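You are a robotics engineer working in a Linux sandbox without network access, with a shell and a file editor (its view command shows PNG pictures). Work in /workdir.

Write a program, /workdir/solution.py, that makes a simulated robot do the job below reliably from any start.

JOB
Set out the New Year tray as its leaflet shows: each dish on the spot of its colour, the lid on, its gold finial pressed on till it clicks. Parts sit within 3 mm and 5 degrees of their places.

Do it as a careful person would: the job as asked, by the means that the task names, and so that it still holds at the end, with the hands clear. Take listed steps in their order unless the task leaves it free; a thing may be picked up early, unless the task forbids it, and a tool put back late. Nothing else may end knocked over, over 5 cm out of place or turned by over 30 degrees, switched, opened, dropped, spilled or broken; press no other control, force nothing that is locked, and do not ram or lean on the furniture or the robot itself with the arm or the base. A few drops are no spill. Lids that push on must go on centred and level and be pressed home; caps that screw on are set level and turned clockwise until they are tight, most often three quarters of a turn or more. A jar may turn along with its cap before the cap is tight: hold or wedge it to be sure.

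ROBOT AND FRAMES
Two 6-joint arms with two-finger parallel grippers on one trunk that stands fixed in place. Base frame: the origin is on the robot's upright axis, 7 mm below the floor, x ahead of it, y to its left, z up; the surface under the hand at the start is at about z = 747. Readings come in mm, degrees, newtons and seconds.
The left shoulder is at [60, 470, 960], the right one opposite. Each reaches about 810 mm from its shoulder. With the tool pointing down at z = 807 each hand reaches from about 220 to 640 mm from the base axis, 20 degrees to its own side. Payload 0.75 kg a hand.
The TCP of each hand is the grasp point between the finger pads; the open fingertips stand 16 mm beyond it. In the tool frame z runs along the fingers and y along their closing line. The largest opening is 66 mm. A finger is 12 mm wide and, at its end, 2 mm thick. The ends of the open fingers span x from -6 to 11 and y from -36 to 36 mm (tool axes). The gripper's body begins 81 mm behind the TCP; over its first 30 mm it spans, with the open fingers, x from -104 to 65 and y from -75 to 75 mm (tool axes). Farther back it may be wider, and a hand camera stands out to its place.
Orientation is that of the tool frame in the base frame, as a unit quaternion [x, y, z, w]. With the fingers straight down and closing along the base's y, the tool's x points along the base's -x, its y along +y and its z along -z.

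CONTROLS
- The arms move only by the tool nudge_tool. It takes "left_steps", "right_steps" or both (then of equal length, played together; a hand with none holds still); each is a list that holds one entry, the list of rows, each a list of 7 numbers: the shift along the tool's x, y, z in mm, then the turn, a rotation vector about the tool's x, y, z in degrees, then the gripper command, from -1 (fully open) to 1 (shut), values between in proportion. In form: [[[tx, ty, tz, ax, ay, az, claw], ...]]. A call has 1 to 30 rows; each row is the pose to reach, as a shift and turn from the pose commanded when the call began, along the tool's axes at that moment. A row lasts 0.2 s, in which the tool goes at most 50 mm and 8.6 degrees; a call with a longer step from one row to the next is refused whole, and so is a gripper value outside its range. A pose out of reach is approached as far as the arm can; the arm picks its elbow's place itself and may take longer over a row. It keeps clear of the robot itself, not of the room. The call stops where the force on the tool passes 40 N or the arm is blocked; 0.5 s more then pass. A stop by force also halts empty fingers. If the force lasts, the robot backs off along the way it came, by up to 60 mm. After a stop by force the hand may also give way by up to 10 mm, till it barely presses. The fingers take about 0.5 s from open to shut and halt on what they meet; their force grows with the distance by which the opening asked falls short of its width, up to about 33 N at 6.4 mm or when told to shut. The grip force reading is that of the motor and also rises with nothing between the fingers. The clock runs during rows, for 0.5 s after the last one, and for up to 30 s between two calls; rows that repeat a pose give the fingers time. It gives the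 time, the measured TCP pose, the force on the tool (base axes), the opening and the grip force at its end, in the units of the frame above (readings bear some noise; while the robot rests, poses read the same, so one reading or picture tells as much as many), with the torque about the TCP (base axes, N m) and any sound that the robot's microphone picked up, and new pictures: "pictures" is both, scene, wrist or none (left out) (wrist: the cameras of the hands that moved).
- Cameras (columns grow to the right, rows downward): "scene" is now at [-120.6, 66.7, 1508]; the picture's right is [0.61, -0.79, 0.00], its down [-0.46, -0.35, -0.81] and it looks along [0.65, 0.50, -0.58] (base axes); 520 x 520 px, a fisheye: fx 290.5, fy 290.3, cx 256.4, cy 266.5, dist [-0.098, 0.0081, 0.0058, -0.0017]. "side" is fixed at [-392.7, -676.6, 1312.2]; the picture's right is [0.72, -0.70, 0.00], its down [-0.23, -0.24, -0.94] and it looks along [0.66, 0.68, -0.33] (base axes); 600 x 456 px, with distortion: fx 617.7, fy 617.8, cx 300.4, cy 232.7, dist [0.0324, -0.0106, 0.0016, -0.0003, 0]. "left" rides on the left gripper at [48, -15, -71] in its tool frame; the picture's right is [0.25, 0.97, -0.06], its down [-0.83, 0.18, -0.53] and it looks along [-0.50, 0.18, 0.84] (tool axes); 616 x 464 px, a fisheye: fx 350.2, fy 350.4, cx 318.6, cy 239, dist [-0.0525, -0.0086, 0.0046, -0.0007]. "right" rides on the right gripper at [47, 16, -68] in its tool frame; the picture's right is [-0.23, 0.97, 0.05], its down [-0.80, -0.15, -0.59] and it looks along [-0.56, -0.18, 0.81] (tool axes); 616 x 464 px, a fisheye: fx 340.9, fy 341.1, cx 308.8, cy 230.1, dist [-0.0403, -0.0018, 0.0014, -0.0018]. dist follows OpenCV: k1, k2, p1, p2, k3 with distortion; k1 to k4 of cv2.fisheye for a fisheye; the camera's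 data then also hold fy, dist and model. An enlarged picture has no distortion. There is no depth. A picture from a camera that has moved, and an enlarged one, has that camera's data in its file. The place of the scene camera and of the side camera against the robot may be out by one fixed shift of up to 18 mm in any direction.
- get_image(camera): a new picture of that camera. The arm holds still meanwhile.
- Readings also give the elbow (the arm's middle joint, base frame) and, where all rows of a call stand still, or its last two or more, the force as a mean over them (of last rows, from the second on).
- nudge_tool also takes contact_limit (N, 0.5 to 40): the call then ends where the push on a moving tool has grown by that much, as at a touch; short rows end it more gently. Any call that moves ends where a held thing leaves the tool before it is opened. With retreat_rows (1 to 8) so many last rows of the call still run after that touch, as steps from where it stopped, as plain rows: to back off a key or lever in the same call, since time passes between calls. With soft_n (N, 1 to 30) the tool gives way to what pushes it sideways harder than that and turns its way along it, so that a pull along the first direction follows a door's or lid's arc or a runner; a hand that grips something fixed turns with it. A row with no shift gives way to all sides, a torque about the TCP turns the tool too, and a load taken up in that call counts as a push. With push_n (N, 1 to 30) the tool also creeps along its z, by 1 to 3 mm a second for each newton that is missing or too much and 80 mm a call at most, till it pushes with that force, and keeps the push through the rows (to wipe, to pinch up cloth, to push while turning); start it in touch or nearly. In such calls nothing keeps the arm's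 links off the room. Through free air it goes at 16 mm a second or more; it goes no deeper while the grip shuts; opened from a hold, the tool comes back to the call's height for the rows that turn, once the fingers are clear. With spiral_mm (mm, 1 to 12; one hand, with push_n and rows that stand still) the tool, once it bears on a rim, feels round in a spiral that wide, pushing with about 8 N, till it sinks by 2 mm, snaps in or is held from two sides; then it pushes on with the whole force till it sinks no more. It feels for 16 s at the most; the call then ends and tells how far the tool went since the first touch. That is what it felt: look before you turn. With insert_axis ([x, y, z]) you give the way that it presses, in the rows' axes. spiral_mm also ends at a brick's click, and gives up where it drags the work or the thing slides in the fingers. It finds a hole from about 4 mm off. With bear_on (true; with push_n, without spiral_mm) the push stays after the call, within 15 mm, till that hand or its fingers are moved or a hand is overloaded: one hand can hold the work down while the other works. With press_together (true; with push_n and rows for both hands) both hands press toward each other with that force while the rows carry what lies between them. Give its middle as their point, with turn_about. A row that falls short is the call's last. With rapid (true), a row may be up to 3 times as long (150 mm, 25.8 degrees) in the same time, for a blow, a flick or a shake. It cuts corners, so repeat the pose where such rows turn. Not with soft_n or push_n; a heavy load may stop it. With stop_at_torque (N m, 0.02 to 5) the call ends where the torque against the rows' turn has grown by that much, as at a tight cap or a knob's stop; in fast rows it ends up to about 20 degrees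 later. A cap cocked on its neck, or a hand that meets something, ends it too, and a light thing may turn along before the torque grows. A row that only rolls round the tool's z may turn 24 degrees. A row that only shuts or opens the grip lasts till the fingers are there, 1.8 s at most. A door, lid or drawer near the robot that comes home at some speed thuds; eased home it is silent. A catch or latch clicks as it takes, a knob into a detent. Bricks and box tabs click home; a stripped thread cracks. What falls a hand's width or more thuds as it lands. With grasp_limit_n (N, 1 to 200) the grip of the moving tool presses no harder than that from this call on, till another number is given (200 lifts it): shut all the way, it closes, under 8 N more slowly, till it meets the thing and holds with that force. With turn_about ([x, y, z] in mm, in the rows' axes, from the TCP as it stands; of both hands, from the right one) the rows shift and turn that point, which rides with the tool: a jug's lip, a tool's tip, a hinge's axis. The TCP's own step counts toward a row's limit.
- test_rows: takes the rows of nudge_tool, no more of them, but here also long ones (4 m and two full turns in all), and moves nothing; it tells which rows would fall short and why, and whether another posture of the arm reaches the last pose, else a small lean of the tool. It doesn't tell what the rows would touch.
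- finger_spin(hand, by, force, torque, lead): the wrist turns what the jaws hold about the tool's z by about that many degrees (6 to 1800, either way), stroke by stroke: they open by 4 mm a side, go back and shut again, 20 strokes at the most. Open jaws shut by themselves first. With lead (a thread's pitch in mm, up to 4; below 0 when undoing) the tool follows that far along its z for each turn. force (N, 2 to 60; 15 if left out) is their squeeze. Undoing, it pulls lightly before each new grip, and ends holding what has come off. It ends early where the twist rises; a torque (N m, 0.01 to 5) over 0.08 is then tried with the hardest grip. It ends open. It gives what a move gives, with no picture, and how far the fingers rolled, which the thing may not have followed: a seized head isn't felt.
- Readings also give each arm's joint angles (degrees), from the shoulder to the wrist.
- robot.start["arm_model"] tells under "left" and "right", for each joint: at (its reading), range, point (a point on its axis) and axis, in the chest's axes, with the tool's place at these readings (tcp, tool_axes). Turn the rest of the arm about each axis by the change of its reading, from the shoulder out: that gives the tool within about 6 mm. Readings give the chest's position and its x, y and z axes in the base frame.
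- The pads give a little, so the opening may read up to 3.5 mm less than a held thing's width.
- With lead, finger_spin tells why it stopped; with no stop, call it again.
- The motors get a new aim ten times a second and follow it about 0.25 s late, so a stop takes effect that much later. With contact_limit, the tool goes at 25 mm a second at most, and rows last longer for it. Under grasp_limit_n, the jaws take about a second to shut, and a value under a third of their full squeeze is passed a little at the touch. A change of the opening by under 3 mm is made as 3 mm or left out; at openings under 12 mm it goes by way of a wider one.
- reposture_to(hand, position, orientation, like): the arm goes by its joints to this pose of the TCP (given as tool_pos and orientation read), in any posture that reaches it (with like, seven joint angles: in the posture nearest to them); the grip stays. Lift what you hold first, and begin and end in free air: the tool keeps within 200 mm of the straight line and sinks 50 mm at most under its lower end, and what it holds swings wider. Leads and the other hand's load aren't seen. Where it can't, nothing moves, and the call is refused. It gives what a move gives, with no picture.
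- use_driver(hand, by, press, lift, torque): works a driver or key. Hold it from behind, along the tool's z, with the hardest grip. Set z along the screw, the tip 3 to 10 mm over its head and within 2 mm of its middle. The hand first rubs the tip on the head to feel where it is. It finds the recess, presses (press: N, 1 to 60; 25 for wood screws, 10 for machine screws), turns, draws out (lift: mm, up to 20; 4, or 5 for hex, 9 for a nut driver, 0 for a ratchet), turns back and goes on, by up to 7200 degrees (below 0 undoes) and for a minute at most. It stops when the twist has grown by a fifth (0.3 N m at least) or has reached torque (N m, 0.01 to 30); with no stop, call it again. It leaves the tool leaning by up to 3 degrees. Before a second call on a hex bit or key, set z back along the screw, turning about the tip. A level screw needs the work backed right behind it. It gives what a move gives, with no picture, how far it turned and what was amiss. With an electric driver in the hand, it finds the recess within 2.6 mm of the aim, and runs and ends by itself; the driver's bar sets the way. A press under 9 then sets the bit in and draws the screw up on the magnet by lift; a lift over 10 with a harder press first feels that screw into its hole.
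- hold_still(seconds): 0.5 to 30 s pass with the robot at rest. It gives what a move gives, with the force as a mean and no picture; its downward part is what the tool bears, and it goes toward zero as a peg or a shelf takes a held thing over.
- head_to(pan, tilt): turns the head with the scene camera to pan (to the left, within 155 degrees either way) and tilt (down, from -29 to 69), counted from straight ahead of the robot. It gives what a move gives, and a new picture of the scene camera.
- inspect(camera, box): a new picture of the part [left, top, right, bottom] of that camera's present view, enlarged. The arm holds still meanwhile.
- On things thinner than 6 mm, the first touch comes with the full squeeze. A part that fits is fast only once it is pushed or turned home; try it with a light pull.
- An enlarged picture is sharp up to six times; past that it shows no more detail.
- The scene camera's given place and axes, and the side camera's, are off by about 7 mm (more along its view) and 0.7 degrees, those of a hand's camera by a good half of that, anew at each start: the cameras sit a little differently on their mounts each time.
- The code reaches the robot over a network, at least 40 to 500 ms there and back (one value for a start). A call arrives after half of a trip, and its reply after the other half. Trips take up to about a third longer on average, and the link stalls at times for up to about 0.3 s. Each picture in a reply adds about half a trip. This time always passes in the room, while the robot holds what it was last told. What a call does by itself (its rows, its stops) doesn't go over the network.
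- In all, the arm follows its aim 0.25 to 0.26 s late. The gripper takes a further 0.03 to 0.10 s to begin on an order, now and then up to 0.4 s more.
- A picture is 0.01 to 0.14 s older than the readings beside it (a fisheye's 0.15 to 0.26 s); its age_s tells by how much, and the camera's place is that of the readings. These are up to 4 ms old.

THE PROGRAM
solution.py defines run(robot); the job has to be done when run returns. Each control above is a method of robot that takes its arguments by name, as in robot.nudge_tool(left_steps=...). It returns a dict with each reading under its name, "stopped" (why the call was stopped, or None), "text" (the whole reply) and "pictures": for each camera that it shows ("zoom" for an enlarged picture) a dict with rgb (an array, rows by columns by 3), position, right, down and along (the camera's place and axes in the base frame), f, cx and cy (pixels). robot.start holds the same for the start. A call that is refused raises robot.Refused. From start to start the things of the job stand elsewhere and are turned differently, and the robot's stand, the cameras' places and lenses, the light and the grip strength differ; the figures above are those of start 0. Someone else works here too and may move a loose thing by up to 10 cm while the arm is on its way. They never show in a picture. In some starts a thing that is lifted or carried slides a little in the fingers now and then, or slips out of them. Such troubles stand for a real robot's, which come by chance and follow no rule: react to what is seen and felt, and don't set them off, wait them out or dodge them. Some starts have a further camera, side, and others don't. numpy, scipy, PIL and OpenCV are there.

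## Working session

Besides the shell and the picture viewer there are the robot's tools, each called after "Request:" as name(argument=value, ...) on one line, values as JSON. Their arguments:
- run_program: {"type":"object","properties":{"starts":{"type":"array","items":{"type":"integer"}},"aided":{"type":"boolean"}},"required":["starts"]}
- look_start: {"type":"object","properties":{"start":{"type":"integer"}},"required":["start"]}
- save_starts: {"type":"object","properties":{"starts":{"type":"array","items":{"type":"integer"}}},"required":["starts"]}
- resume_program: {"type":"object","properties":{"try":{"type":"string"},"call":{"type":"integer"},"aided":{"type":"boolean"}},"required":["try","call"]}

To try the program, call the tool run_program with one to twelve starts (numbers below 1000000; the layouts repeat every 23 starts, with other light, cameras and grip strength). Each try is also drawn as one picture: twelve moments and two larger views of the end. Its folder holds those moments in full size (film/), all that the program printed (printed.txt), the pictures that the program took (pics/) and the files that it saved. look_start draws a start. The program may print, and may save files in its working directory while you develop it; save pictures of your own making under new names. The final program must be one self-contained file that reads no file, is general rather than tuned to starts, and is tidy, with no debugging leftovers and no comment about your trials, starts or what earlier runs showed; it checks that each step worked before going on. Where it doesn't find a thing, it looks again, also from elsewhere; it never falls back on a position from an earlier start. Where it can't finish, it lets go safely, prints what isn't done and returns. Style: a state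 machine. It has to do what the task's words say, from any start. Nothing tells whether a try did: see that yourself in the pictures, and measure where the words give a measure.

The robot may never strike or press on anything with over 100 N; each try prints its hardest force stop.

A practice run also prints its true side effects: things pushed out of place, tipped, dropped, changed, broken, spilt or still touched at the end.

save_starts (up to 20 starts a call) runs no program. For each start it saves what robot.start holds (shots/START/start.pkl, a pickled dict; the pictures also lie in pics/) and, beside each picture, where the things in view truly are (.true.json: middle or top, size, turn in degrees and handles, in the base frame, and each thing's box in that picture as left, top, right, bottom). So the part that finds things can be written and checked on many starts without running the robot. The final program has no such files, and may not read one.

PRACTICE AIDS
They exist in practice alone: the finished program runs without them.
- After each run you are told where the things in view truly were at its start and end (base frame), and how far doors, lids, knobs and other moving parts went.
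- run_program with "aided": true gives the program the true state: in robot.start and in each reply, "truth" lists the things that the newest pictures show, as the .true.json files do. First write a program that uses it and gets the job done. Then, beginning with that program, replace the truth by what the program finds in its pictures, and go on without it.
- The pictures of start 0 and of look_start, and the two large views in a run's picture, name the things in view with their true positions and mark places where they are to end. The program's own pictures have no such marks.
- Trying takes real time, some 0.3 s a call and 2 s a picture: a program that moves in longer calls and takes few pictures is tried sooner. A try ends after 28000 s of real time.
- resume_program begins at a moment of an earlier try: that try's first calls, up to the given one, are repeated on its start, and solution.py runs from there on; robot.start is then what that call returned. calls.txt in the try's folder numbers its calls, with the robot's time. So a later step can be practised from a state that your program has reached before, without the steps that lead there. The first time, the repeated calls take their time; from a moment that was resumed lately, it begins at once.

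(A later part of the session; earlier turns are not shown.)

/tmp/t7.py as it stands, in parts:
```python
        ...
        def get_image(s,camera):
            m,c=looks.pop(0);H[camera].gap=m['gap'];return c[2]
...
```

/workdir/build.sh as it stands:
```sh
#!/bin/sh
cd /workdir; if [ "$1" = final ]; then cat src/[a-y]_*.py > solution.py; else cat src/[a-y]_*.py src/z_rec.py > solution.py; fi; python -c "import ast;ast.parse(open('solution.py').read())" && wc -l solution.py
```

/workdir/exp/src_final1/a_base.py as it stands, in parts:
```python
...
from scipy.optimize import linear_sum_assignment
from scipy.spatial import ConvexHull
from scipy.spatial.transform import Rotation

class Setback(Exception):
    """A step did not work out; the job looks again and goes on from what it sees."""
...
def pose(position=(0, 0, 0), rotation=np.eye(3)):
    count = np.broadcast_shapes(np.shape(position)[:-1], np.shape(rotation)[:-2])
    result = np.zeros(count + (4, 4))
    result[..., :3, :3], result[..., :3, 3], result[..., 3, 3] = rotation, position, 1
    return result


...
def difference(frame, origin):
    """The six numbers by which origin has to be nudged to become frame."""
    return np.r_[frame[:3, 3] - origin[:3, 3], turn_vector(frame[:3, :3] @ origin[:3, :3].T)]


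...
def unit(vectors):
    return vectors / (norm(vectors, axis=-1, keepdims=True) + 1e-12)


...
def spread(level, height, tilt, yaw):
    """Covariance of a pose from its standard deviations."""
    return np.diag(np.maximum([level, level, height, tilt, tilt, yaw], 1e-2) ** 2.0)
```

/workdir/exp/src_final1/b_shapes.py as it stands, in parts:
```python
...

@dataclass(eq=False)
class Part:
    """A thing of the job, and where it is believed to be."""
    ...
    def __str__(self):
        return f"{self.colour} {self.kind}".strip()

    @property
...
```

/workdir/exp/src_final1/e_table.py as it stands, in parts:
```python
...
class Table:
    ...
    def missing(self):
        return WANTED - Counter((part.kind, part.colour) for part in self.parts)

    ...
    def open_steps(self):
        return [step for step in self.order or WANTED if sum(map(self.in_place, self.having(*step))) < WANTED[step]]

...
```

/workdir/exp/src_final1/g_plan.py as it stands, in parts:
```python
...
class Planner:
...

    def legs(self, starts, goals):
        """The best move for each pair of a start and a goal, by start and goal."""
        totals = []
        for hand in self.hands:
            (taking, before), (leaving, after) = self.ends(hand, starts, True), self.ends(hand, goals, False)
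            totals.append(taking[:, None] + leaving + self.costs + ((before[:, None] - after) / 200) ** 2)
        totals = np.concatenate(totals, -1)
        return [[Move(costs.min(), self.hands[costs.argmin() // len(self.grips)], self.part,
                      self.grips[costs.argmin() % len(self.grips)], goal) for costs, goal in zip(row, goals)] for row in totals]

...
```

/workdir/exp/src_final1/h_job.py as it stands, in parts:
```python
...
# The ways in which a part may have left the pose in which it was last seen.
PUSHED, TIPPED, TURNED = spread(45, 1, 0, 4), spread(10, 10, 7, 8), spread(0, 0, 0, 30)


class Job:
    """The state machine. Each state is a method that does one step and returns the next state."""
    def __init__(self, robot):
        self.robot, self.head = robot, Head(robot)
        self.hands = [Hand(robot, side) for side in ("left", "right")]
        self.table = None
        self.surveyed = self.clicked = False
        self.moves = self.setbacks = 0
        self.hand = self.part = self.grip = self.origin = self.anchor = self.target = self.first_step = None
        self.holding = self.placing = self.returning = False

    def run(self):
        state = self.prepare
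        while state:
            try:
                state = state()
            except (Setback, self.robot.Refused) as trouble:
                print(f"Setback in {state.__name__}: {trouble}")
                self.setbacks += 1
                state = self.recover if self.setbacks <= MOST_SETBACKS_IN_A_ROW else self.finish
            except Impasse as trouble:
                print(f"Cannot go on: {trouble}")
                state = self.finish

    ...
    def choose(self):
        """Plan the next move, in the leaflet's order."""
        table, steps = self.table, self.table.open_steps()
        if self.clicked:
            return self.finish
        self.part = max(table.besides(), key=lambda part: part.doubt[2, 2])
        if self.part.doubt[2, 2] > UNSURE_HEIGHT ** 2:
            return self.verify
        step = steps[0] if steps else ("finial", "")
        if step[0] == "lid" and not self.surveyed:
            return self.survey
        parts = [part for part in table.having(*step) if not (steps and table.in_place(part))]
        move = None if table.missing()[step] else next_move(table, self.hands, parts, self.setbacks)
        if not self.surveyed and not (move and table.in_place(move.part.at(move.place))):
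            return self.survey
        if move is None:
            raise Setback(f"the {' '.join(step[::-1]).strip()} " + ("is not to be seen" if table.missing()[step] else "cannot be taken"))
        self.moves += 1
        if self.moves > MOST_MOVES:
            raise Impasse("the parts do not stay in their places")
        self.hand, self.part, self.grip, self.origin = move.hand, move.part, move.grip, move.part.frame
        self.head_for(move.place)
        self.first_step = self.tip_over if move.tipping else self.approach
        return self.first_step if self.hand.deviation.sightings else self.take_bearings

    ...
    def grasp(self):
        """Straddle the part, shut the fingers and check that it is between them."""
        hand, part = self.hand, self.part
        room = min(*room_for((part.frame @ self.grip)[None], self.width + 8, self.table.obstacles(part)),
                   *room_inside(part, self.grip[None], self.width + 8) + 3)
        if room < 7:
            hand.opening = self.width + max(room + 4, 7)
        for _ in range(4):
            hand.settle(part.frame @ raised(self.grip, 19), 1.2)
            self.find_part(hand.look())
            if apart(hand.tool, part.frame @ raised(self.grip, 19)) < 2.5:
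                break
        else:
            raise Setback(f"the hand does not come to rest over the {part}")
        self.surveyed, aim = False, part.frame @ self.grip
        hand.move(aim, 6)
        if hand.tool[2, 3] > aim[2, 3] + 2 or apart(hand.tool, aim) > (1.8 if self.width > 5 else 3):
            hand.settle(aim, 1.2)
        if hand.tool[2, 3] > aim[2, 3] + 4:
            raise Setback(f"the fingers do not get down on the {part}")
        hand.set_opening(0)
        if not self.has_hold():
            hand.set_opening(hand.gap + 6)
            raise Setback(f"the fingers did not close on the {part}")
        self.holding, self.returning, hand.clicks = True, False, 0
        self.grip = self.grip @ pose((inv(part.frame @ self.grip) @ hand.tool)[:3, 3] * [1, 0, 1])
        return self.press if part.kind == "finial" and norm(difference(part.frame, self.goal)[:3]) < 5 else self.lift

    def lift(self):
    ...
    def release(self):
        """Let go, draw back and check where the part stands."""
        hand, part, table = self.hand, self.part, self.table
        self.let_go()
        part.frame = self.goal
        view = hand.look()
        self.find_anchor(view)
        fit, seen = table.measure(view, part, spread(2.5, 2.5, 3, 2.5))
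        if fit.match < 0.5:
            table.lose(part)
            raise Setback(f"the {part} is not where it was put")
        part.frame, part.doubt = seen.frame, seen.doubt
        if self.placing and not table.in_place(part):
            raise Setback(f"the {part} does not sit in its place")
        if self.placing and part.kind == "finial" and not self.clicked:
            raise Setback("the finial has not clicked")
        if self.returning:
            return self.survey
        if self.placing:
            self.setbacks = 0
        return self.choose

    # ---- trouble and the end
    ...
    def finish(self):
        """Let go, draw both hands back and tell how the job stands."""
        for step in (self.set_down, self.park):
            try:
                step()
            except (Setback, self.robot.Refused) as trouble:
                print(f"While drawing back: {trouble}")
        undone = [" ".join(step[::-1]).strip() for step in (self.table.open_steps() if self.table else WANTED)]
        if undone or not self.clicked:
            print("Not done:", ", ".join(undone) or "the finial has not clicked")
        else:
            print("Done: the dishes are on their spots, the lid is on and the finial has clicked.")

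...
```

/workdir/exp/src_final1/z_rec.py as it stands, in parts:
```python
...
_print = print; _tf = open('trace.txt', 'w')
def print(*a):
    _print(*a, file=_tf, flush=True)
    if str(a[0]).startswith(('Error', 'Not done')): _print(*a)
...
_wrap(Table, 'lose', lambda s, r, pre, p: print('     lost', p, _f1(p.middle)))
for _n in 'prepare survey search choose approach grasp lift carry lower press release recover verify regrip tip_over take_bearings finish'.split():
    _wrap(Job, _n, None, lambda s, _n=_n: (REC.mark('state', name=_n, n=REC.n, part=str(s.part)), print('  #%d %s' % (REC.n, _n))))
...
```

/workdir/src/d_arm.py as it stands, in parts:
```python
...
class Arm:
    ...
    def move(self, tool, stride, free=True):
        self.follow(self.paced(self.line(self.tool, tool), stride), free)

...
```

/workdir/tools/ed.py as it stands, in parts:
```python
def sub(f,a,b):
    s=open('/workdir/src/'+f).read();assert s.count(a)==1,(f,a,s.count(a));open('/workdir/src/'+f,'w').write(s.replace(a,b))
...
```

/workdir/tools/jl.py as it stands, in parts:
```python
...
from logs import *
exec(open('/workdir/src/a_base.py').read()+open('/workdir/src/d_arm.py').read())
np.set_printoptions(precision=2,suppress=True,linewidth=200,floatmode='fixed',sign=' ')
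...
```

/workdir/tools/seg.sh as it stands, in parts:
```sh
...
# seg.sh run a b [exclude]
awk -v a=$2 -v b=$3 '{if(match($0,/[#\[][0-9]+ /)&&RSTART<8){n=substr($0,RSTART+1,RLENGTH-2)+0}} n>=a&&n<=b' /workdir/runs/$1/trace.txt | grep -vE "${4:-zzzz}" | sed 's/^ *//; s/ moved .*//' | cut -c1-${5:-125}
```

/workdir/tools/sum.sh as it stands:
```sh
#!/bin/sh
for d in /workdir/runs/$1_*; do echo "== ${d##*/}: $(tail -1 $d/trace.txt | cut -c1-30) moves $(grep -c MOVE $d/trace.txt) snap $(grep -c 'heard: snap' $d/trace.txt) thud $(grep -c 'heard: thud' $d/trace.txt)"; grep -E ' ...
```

```bash
cd /workdir && export OMP_NUM_THREADS=1 OPENBLAS_NUM_THREADS=1 && cat tools/ed.py && python - <<'E'
exec(open('tools/ed.py').read())
sub('g_plan.py','''            totals.append(taking[:, None] + leaving + self.costs + ((before[:, None] - after) / 200) ** 2)
''','''            costs = self.costs + self.view_costs(hand)
            totals.append(taking[:, None] + leaving + costs + ((before[:, None] - after) / 200) ** 2)
''')
sub('g_plan.py','''    def legs(self, starts, goals):
''','''    def view_costs(self, hand):
        """A camera that looks straight into the cup can hardly tell its tilt."""
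        eyes = unit((self.grips @ hand.mount)[:, :3, 3] - self.part.height * UP)
        return 0.05 * np.maximum(33 - np.degrees(np.arccos(eyes[:, 2])), 0) if self.part.kind == "cup" else 0

    def legs(self, starts, goals):
''')
sub('h_job.py','self.holding = self.placing = self.returning = False','self.holding = self.placing = self.returning = self.evening_out = False')
sub('h_job.py','''        self.first_step = self.tip_over if move.tipping else self.approach
''','''        self.evening_out = False
        self.first_step = self.tip_over if move.tipping else self.approach
''')
sub('h_job.py','''        return self.press if part.kind == "finial" and norm(difference(part.frame, self.goal)[:3]) < 5 else self.lift
''','''        arrived = norm(difference(part.frame, self.goal)[:3]) < 5
        return self.press if arrived and (part.kind == "finial" or self.evening_out) else self.lift
''')
sub('h_job.py','''        if self.placing:
            self.setbacks = 0
        return self.choose
''','''        if self.placing and part.kind == "cup" and not self.evening_out:
            return self.even_out
        if self.placing:
            self.setbacks = 0
        return self.choose

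    def even_out(self):
        """The cup may stick askew in its ring, so go for its opposite wall and press that side down too."""
        across = self.planned_grip[:3, 1]
        self.grip = pose(-2 * (self.planned_grip[:3, 3] @ across) * across) @ self.planned_grip
        self.origin, self.evening_out = self.part.frame, True
        return self.approach
''')
sub('h_job.py','''        self.hand, self.part, self.grip, self.origin = move.hand, move.part, move.grip, move.part.frame
''','''        self.hand, self.part, self.origin = move.hand, move.part, move.part.frame
        self.grip = self.planned_grip = move.grip
''')
sub('h_job.py','''        self.hand = self.part = self.grip = self.origin = self.anchor = self.target = self.first_step = None
''','''        self.hand = self.part = self.grip = self.planned_grip = None
        self.origin = self.anchor = self.target = self.first_step = None
''')
sub('z_rec.py',"regrip tip_over","regrip even_out tip_over")
E
./build.sh; python tools/audit.py 037 0 | grep ==; python tools/audit.py 026 0 | grep ==
cat >> solution.py <<'E'
_ch = Job.choose
def choose(self):
    if self.table.open_steps()[0][0] != 'cup':
        r = self.robot.get_image(camera=self.hand.side)
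        _print([(t['centre'], t['tilt']) for t in r['truth'] if t['name'] in ('candy cup', 'new year tray')])
        return None
    return _ch(self)
Job.choose = choose
E
```

```text
def sub(f,a,b):
    s=open('/workdir/src/'+f).read();assert s.count(a)==1,(f,a,s.count(a));open('/workdir/src/'+f,'w').write(s.replace(a,b))
def between(f,a,b,new):
    s=open('/workdir/src/'+f).read();i=s.index(a);j=s.index(b,i);open('/workdir/src/'+f,'w').write(s[:i]+new+s[j:])
2195 solution.py
== 037_start1033 DONE worst 1.8 yellow dish, yaw 1, tilt 1; F (18, 478, 'press finial') moves 15
== 037_start21 DONE worst 2.0 yellow dish, yaw 1, tilt 2; F (19, 492, 'press finial') moves 14
== 037_start246 DONE worst 2.5 blue dish, yaw 1, tilt 2; F (19, 463, 'press finial') moves 14
== 037_start37 DONE worst 1.8 white dish, yaw 0, tilt 2; F (18, 462, 'press finial') moves 13
== 037_start4 DONE worst 1.4 blue dish, yaw 0, tilt 1; F (19, 507, 'press finial') moves 15
== 037_start5 DONE worst 1.5 cup, yaw 1, tilt 3; F (21, 428, 'press finial') moves 14
== 026_start0 DONE worst 2.3 white dish, yaw 1, tilt 0; F (21, 419, 'press finial') moves 13
== 026_start4 DONE worst 1.7 green dish, yaw 1, tilt 1; F (19, 498, 'press finial') moves 15
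== 026_start5 DONE worst 1.8 green dish, yaw 0, tilt 2; F (21, 427, 'press finial') moves 14
== 026_start6 DONE worst 1.9 blue dish, yaw 1, tilt 1; F (18, 563, 'press finial') moves 17
== 026_start7 DONE worst 2.2 green dish, yaw 1, tilt 0; F (24, 481, 'press finial') moves 14
```

Request:
run_program(starts=[2006,5,37,21,246,1033], aided=true)

```text
start 2006: the program ran to its end; ended at 128 s after 77 calls; force stops 0; side effects: none; picture: runs/044_start2006/film.png
truly, at the start (base frame, mm): new year tray middle [477.0, 299.0, 765.0], turned -10.0 degrees; candy cup middle [450.0, 29.0, 771.0], turned -54.0 degrees; peanut roll dish middle [353.0, 159.0, 771.0], turned 43.0 degrees; roast peanut dish middle [549.0, 55.0, 771.0], turned 92.0 degrees; sesame ball dish middle [361.0, 30.0, 771.0], turned 38.0 degrees; green pea dish middle [323.0, -76.0, 771.0], turned -150.0 degrees; peanut roll dish middle [483.0, -73.0, 771.0], turned -13.0 degrees; roast peanut dish middle [596.0, -63.0, 771.0], turned -18.0 degrees; sesame ball dish middle [565.0, 155.0, 771.0], turned 71.0 degrees; green pea dish middle [444.0, 119.0, 771.0], turned -19.0 degrees; window lid middle [527.0, 529.0, 782.0], turned -96.0 degrees; lid finial middle [345.0, 538.0, 768.0], turned -37.0 degrees; new year tray board middle [469.0, 291.0, 748.0], turned -94.0 degrees; new year tray leaflet middle [760.0, 259.0, 875.0], turned -94.0 degrees
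truly, at the end (base frame, mm): new year tray middle [476.0, 299.0, 765.0], turned -10.0 degrees; candy cup middle [476.0, 299.0, 779.0], turned -67.0 degrees; peanut roll dish middle [353.0, 159.0, 771.0], turned 43.0 degrees; roast peanut dish middle [549.0, 55.0, 771.0], turned 92.0 degrees; sesame ball dish middle [361.0, 30.0, 771.0], turned 38.0 degrees; green pea dish middle [323.0, -76.0, 771.0], turned -150.0 degrees; peanut roll dish middle [483.0, -73.0, 771.0], turned -13.0 degrees; roast peanut dish middle [596.0, -63.0, 771.0], turned -18.0 degrees; sesame ball dish middle [565.0, 155.0, 771.0], turned 71.0 degrees; green pea dish middle [444.0, 119.0, 771.0], turned -19.0 degrees; window lid middle [527.0, 529.0, 782.0], turned -96.0 degrees; lid finial middle [345.0, 538.0, 768.0], turned -37.0 degrees; new year tray board middle [469.0, 291.0, 748.0], turned -94.0 degrees; new year tray leaflet middle [760.0, 259.0, 875.0], turned -94.0 degrees
[([476.0, 299.0, 765.0], 0), ([476.0, 299.0, 779.0], 1)]

start 5: the program ran to its end; ended at 129 s after 79 calls; force stops 0; side effects: none; picture: runs/044_start5/film.png
truly, at the start (base frame, mm): new year tray middle [477.0, 299.0, 765.0], turned -10.0 degrees; candy cup middle [450.0, 29.0, 771.0], turned -54.0 degrees; peanut roll dish middle [353.0, 159.0, 771.0], turned 43.0 degrees; roast peanut dish middle [549.0, 55.0, 771.0], turned 92.0 degrees; sesame ball dish middle [361.0, 30.0, 771.0], turned 38.0 degrees; green pea dish middle [323.0, -76.0, 771.0], turned -150.0 degrees; peanut roll dish middle [483.0, -73.0, 771.0], turned -13.0 degrees; roast peanut dish middle [596.0, -63.0, 771.0], turned -18.0 degrees; sesame ball dish middle [565.0, 155.0, 771.0], turned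 71.0 degrees; green pea dish middle [444.0, 119.0, 771.0], turned -19.0 degrees; window lid middle [527.0, 529.0, 782.0], turned -96.0 degrees; lid finial middle [345.0, 538.0, 768.0], turned -37.0 degrees; new year tray board middle [469.0, 291.0, 748.0], turned -94.0 degrees
truly, at the end (base frame, mm): new year tray middle [477.0, 299.0, 765.0], turned -10.0 degrees; candy cup middle [477.0, 299.0, 779.0], turned -138.0 degrees; peanut roll dish middle [353.0, 159.0, 771.0], turned 43.0 degrees; roast peanut dish middle [549.0, 55.0, 771.0], turned 92.0 degrees; sesame ball dish middle [361.0, 30.0, 771.0], turned 38.0 degrees; green pea dish middle [323.0, -76.0, 771.0], turned -150.0 degrees; peanut roll dish middle [483.0, -73.0, 771.0], turned -13.0 degrees; roast peanut dish middle [596.0, -63.0, 771.0], turned -18.0 degrees; sesame ball dish middle [565.0, 155.0, 771.0], turned 71.0 degrees; green pea dish middle [444.0, 119.0, 771.0], turned -19.0 degrees; window lid middle [527.0, 529.0, 782.0], turned -96.0 degrees; lid finial middle [345.0, 538.0, 768.0], turned -37.0 degrees; new year tray board middle [469.0, 291.0, 748.0], turned -94.0 degrees; new year tray leaflet middle [760.0, 259.0, 875.0], turned -94.0 degrees
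[([477.0, 299.0, 765.0], 0), ([477.0, 299.0, 779.0], 1)]

start 37: the program ran to its end; ended at 114 s after 67 calls; force stops 0; side effects: none; picture: runs/044_start37/film.png
truly, at the start (base frame, mm): new year tray middle [466.0, 280.0, 754.0], turned -92.0 degrees; candy cup middle [442.0, 38.0, 759.0], turned -33.0 degrees; peanut roll dish middle [319.0, 137.0, 759.0], turned -144.0 degrees; roast peanut dish middle [448.0, -60.0, 759.0], turned 156.0 degrees; sesame ball dish middle [527.0, 112.0, 759.0], turned -48.0 degrees; green pea dish middle [294.0, -81.0, 759.0], turned 67.0 degrees; peanut roll dish middle [547.0, 29.0, 759.0], turned 25.0 degrees; roast peanut dish middle [552.0, -99.0, 759.0], turned 167.0 degrees; sesame ball dish middle [426.0, 120.0, 759.0], turned -73.0 degrees; green pea dish middle [317.0, 37.0, 759.0], turned -71.0 degrees; window lid middle [478.0, 522.0, 771.0], turned 60.0 degrees; lid finial middle [327.0, 550.0, 757.0], turned 2.0 degrees; new year tray board middle [446.0, 276.0, 737.0], turned -94.0 degrees; new year tray leaflet middle [738.0, 245.0, 864.0], turned -96.0 degrees
truly, at the end (base frame, mm): new year tray middle [467.0, 279.0, 754.0], turned -90.0 degrees; candy cup middle [467.0, 279.0, 768.0], turned 11.0 degrees; peanut roll dish middle [319.0, 137.0, 759.0], turned -144.0 degrees; roast peanut dish middle [448.0, -60.0, 759.0], turned 156.0 degrees; sesame ball dish middle [527.0, 112.0, 759.0], turned -48.0 degrees; green pea dish middle [294.0, -81.0, 759.0], turned 67.0 degrees; peanut roll dish middle [547.0, 29.0, 759.0], turned 25.0 degrees; roast peanut dish middle [552.0, -99.0, 759.0], turned 167.0 degrees; sesame ball dish middle [426.0, 120.0, 759.0], turned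 -73.0 degrees; green pea dish middle [317.0, 37.0, 759.0], turned -71.0 degrees; window lid middle [478.0, 522.0, 771.0], turned 60.0 degrees; lid finial middle [327.0, 550.0, 757.0], turned 2.0 degrees; new year tray board middle [446.0, 276.0, 737.0], turned -94.0 degrees; new year tray leaflet middle [738.0, 245.0, 864.0], turned -96.0 degrees
[([467.0, 279.0, 754.0], 0), ([467.0, 279.0, 768.0], 1)]

start 21: the program ran to its end; ended at 111 s after 60 calls; force stops 0; side effects: none; picture: runs/044_start21/film.png
truly, at the start (base frame, mm): new year tray middle [466.0, 171.0, 761.0], turned -79.0 degrees; candy cup middle [441.0, -69.0, 767.0], turned 173.0 degrees; peanut roll dish middle [513.0, -69.0, 767.0], turned 63.0 degrees; roast peanut dish middle [291.0, -139.0, 767.0], turned -116.0 degrees; sesame ball dish middle [431.0, -162.0, 767.0], turned 108.0 degrees; green pea dish middle [312.0, -64.0, 767.0], turned -82.0 degrees; peanut roll dish middle [532.0, 18.0, 767.0], turned 179.0 degrees; roast peanut dish middle [443.0, 15.0, 767.0], turned -122.0 degrees; sesame ball dish middle [317.0, 23.0, 767.0], turned -93.0 degrees; green pea dish middle [563.0, -164.0, 767.0], turned 170.0 degrees; window lid middle [467.0, 518.0, 778.0], turned 93.0 degrees; lid finial middle [606.0, 408.0, 765.0], turned 109.0 degrees; new year tray board middle [455.0, 179.0, 745.0], turned -96.0 degrees
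truly, at the end (base frame, mm): new year tray middle [465.0, 171.0, 761.0], turned -79.0 degrees; candy cup middle [465.0, 170.0, 774.0], turned 103.0 degrees; peanut roll dish middle [513.0, -69.0, 767.0], turned 63.0 degrees; roast peanut dish middle [291.0, -139.0, 767.0], turned -116.0 degrees; sesame ball dish middle [431.0, -162.0, 767.0], turned 108.0 degrees; green pea dish middle [312.0, -64.0, 767.0], turned -82.0 degrees; peanut roll dish middle [532.0, 18.0, 767.0], turned 179.0 degrees; roast peanut dish middle [443.0, 15.0, 767.0], turned -122.0 degrees; sesame ball dish middle [317.0, 23.0, 767.0], turned -93.0 degrees; green pea dish middle [563.0, -164.0, 767.0], turned 170.0 degrees; window lid middle [467.0, 518.0, 778.0], turned 93.0 degrees; lid finial middle [606.0, 408.0, 765.0], turned 109.0 degrees; new year tray board middle [455.0, 179.0, 745.0], turned -96.0 degrees; new year tray leaflet middle [761.0, 183.0, 872.0], turned -103.0 degrees
[([465.0, 171.0, 761.0], 0), ([465.0, 170.0, 774.0], 0)]

start 246: the program ran to its end; ended at 132 s after 65 calls; force stops 0; side effects: none; picture: runs/044_start246/film.png
truly, at the start (base frame, mm): new year tray middle [483.0, 220.0, 757.0], turned -96.0 degrees; candy cup middle [308.0, 240.0, 763.0], turned -121.0 degrees; peanut roll dish middle [561.0, 62.0, 763.0], turned -159.0 degrees; roast peanut dish middle [545.0, -39.0, 763.0], turned -31.0 degrees; sesame ball dish middle [589.0, -161.0, 763.0], turned -169.0 degrees; green pea dish middle [467.0, 44.0, 763.0], turned -11.0 degrees; peanut roll dish middle [352.0, -30.0, 763.0], turned 159.0 degrees; roast peanut dish middle [456.0, -145.0, 763.0], turned -168.0 degrees; sesame ball dish middle [325.0,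 62.0, 763.0], turned -45.0 degrees; green pea dish middle [346.0, -105.0, 763.0], turned -75.0 degrees; window lid middle [548.0, 551.0, 773.0], turned -112.0 degrees; lid finial middle [457.0, 421.0, 760.0], turned -133.0 degrees; new year tray board middle [475.0, 215.0, 741.0], turned -95.0 degrees
truly, at the end (base frame, mm): new year tray middle [483.0, 220.0, 757.0], turned -97.0 degrees; candy cup middle [483.0, 220.0, 770.0], turned -114.0 degrees; peanut roll dish middle [561.0, 62.0, 763.0], turned -159.0 degrees; roast peanut dish middle [545.0, -39.0, 763.0], turned -31.0 degrees; sesame ball dish middle [589.0, -161.0, 763.0], turned -169.0 degrees; green pea dish middle [467.0, 44.0, 763.0], turned -11.0 degrees; peanut roll dish middle [352.0, -30.0, 763.0], turned 159.0 degrees; roast peanut dish middle [456.0, -145.0, 763.0], turned -168.0 degrees; sesame ball dish middle [325.0, 62.0, 763.0], turned -45.0 degrees; green pea dish middle [346.0, -105.0, 763.0], turned -75.0 degrees; window lid middle [548.0, 551.0, 773.0], turned -112.0 degrees; lid finial middle [457.0, 421.0, 760.0], turned -133.0 degrees; new year tray board middle [475.0, 215.0, 741.0], turned -95.0 degrees; new year tray leaflet middle [784.0, 286.0, 868.0], turned -98.0 degrees
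[([483.0, 220.0, 757.0], 0), ([483.0, 220.0, 770.0], 0)]

start 1033: the program ran to its end; ended at 131 s after 66 calls; force stops 0; side effects: none; picture: runs/044_start1033/film.png
truly, at the start (base frame, mm): new year tray middle [466.0, 171.0, 761.0], turned -79.0 degrees; candy cup middle [441.0, -69.0, 767.0], turned 173.0 degrees; peanut roll dish middle [513.0, -69.0, 767.0], turned 63.0 degrees; roast peanut dish middle [291.0, -139.0, 767.0], turned -116.0 degrees; sesame ball dish middle [431.0, -162.0, 767.0], turned 108.0 degrees; green pea dish middle [312.0, -64.0, 767.0], turned -82.0 degrees; peanut roll dish middle [532.0, 18.0, 767.0], turned 179.0 degrees; roast peanut dish middle [443.0, 15.0, 767.0], turned -122.0 degrees; sesame ball dish middle [317.0, 23.0, 767.0], turned -93.0 degrees; green pea dish middle [563.0, -164.0, 767.0], turned 170.0 degrees; window lid middle [467.0, 518.0, 778.0], turned 93.0 degrees; lid finial middle [606.0, 408.0, 765.0], turned 109.0 degrees; new year tray board middle [455.0, 179.0, 745.0], turned -96.0 degrees
truly, at the end (base frame, mm): new year tray middle [466.0, 170.0, 761.0], turned -79.0 degrees; candy cup middle [466.0, 169.0, 774.0], turned -80.0 degrees; peanut roll dish middle [513.0, -69.0, 767.0], turned 63.0 degrees; roast peanut dish middle [291.0, -139.0, 767.0], turned -116.0 degrees; sesame ball dish middle [431.0, -162.0, 767.0], turned 108.0 degrees; green pea dish middle [312.0, -64.0, 767.0], turned -82.0 degrees; peanut roll dish middle [532.0, 18.0, 767.0], turned 179.0 degrees; roast peanut dish middle [443.0, 15.0, 767.0], turned -122.0 degrees; sesame ball dish middle [317.0, 23.0, 767.0], turned -93.0 degrees; green pea dish middle [563.0, -164.0, 767.0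], turned 170.0 degrees; window lid middle [467.0, 518.0, 778.0], turned 93.0 degrees; lid finial middle [606.0, 408.0, 765.0], turned 109.0 degrees; new year tray board middle [455.0, 179.0, 745.0], turned -96.0 degrees; new year tray leaflet middle [761.0, 183.0, 872.0], turned -103.0 degrees
[([466.0, 170.0, 761.0], 0), ([466.0, 169.0, 774.0], 0)]
```

```bash
cd /workdir && tools/sum.sh 044 && for s in 37 1033; do sed -n '/even_out/,$p' runs/044_start$s/trace.txt | sed 's/^ *//; s/ moved .*//' | cut -c1-110; done; python - <<'E'
exec(open('tools/ed.py').read())
sub('a_base.py','from scipy.spatial import ConvexHull\n','from scipy.spatial import ConvexHull, QhullError\n')
sub('h_job.py','except (Setback, self.robot.Refused) as trouble:\n                print(f"Setback in','except (Setback, self.robot.Refused, *FAILED_FIT) as trouble:\n                print(f"Setback in')
sub('h_job.py','''spread(0, 0, 0, 30)
''','''spread(0, 0, 0, 30)
# What the numerical libraries raise when a picture shows too little to work with.
FAILED_FIT = (ValueError, QhullError, cv2.error)
''')
sub('h_job.py','''            raise Setback(f"the {' '.join(step[::-1]).strip()} " + ("is not to be seen" if table.missing()[step] else "cannot be taken"))
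''','''            raise Setback(f"the {name_of(*step)} " + ("is not to be seen" if table.missing()[step] else "cannot be taken"))
''')
sub('h_job.py','''[" ".join(step[::-1]).strip() for step in''','''[name_of(*step) for step in''')
sub('b_shapes.py','''        return f"{self.colour} {self.kind}".strip()
''','''        return name_of(self.kind, self.colour)
''')
sub('b_shapes.py','''@dataclass(eq=False)
class Part:''','''def name_of(kind, colour):
    return f"{colour} {kind}".strip()


@dataclass(eq=False)
class Part:''')
E
./build.sh final && python -c "import solution, numpy; print(solution.FAILED_FIT, issubclass(numpy.linalg.LinAlgError, ValueError))"; rm -rf __pycache__; mkdir -p exp/src_final2 && cp src/*.py exp/src_final2/ && cp solution.py exp/final2.py; tail -5 solution.py
```

```text
== 044_start1033:   => cup PLACED [-1.2 0.5 0.0  moves 1 snap 0 thud 0
== 044_start2006:   => cup PLACED [-0.2 -0.2 -0. moves 1 snap 0 thud 0
== 044_start21:   => cup PLACED [0.5 -0.6 -0.0 moves 1 snap 0 thud 0
== 044_start246:   => cup PLACED [0.4 0.1 -0.0  moves 1 snap 0 thud 0
== 044_start37:   => cup PLACED [0.3 -0.4 -0.0 moves 1 snap 0 thud 0
== 044_start5:   => cup PLACED [0.0 0.5 -0.0  moves 2 snap 0 thud 0
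Setback in grasp: the cup has been moved
#51 even_out
#51 approach
#54 sight cup ok m0.83 n195 sur [-0.4 0.3 -0.6 1.1 -0.5 -0.0]
#54 grasp
#55 settle 1 calls left 0.8 [-0.1 0.8 0.7 0.1 0.2 0.2]
#56 sight cup ok m0.87 n167 sur [-0.0 0.2 -0.2 0.7 -0.8 -0.0]
#58 press
#59 bear F [3.2 -1.2 4.5] at [493.4 270.2 789.0] None
#60 bear F [4.3 -1.4 6.9] at [493.5 270.3 788.2] None
#61 bear F [3.1 -0.6 10.2] at [493.5 270.3 788.1] None
#61 release
#66 sight tray ok m0.93 n415 sur [0.3 -1.5 0.0 0.1 0.1 2.1]
=> cup PLACED [0.3 -0.4 -0.0 -0.0 -0.0 -1.5] m0.92
#50 even_out
#50 approach
#53 sight cup ok m0.90 n91 sur [-0.6 1.0 2.1 0.1 0.0 0.0]
#53 grasp
#54 settle 1 calls left 0.4 [0.2 0.4 -0.4 -0.1 -0.2 0.0]
#55 sight cup ok m0.94 n103 sur [-0.4 0.5 -1.5 0.0 -0.0 0.0]
#57 press
#58 bear F [-1.5 1.2 6.4] at [490.8 161.8 797.1] None
#59 bear F [0.1 0.0 8.8] at [491.1 161.7 797.0] None
#60 bear F [-0.4 0.7 12.5] at [491.1 161.8 797.0] None
#60 release
#65 sight tray ok m0.90 n267 sur [0.2 -0.5 -0.3 -0.2 -0.1 0.3]
=> cup PLACED [-1.2 0.5 0.0 -0.0 -0.0 -0.1] m0.93
2129 solution.py
(<class 'ValueError'>, <class 'scipy.spatial._qhull.QhullError'>, <class 'cv2.error'>) True
            self.let_go()


def run(robot):
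    Job(robot).run()
```

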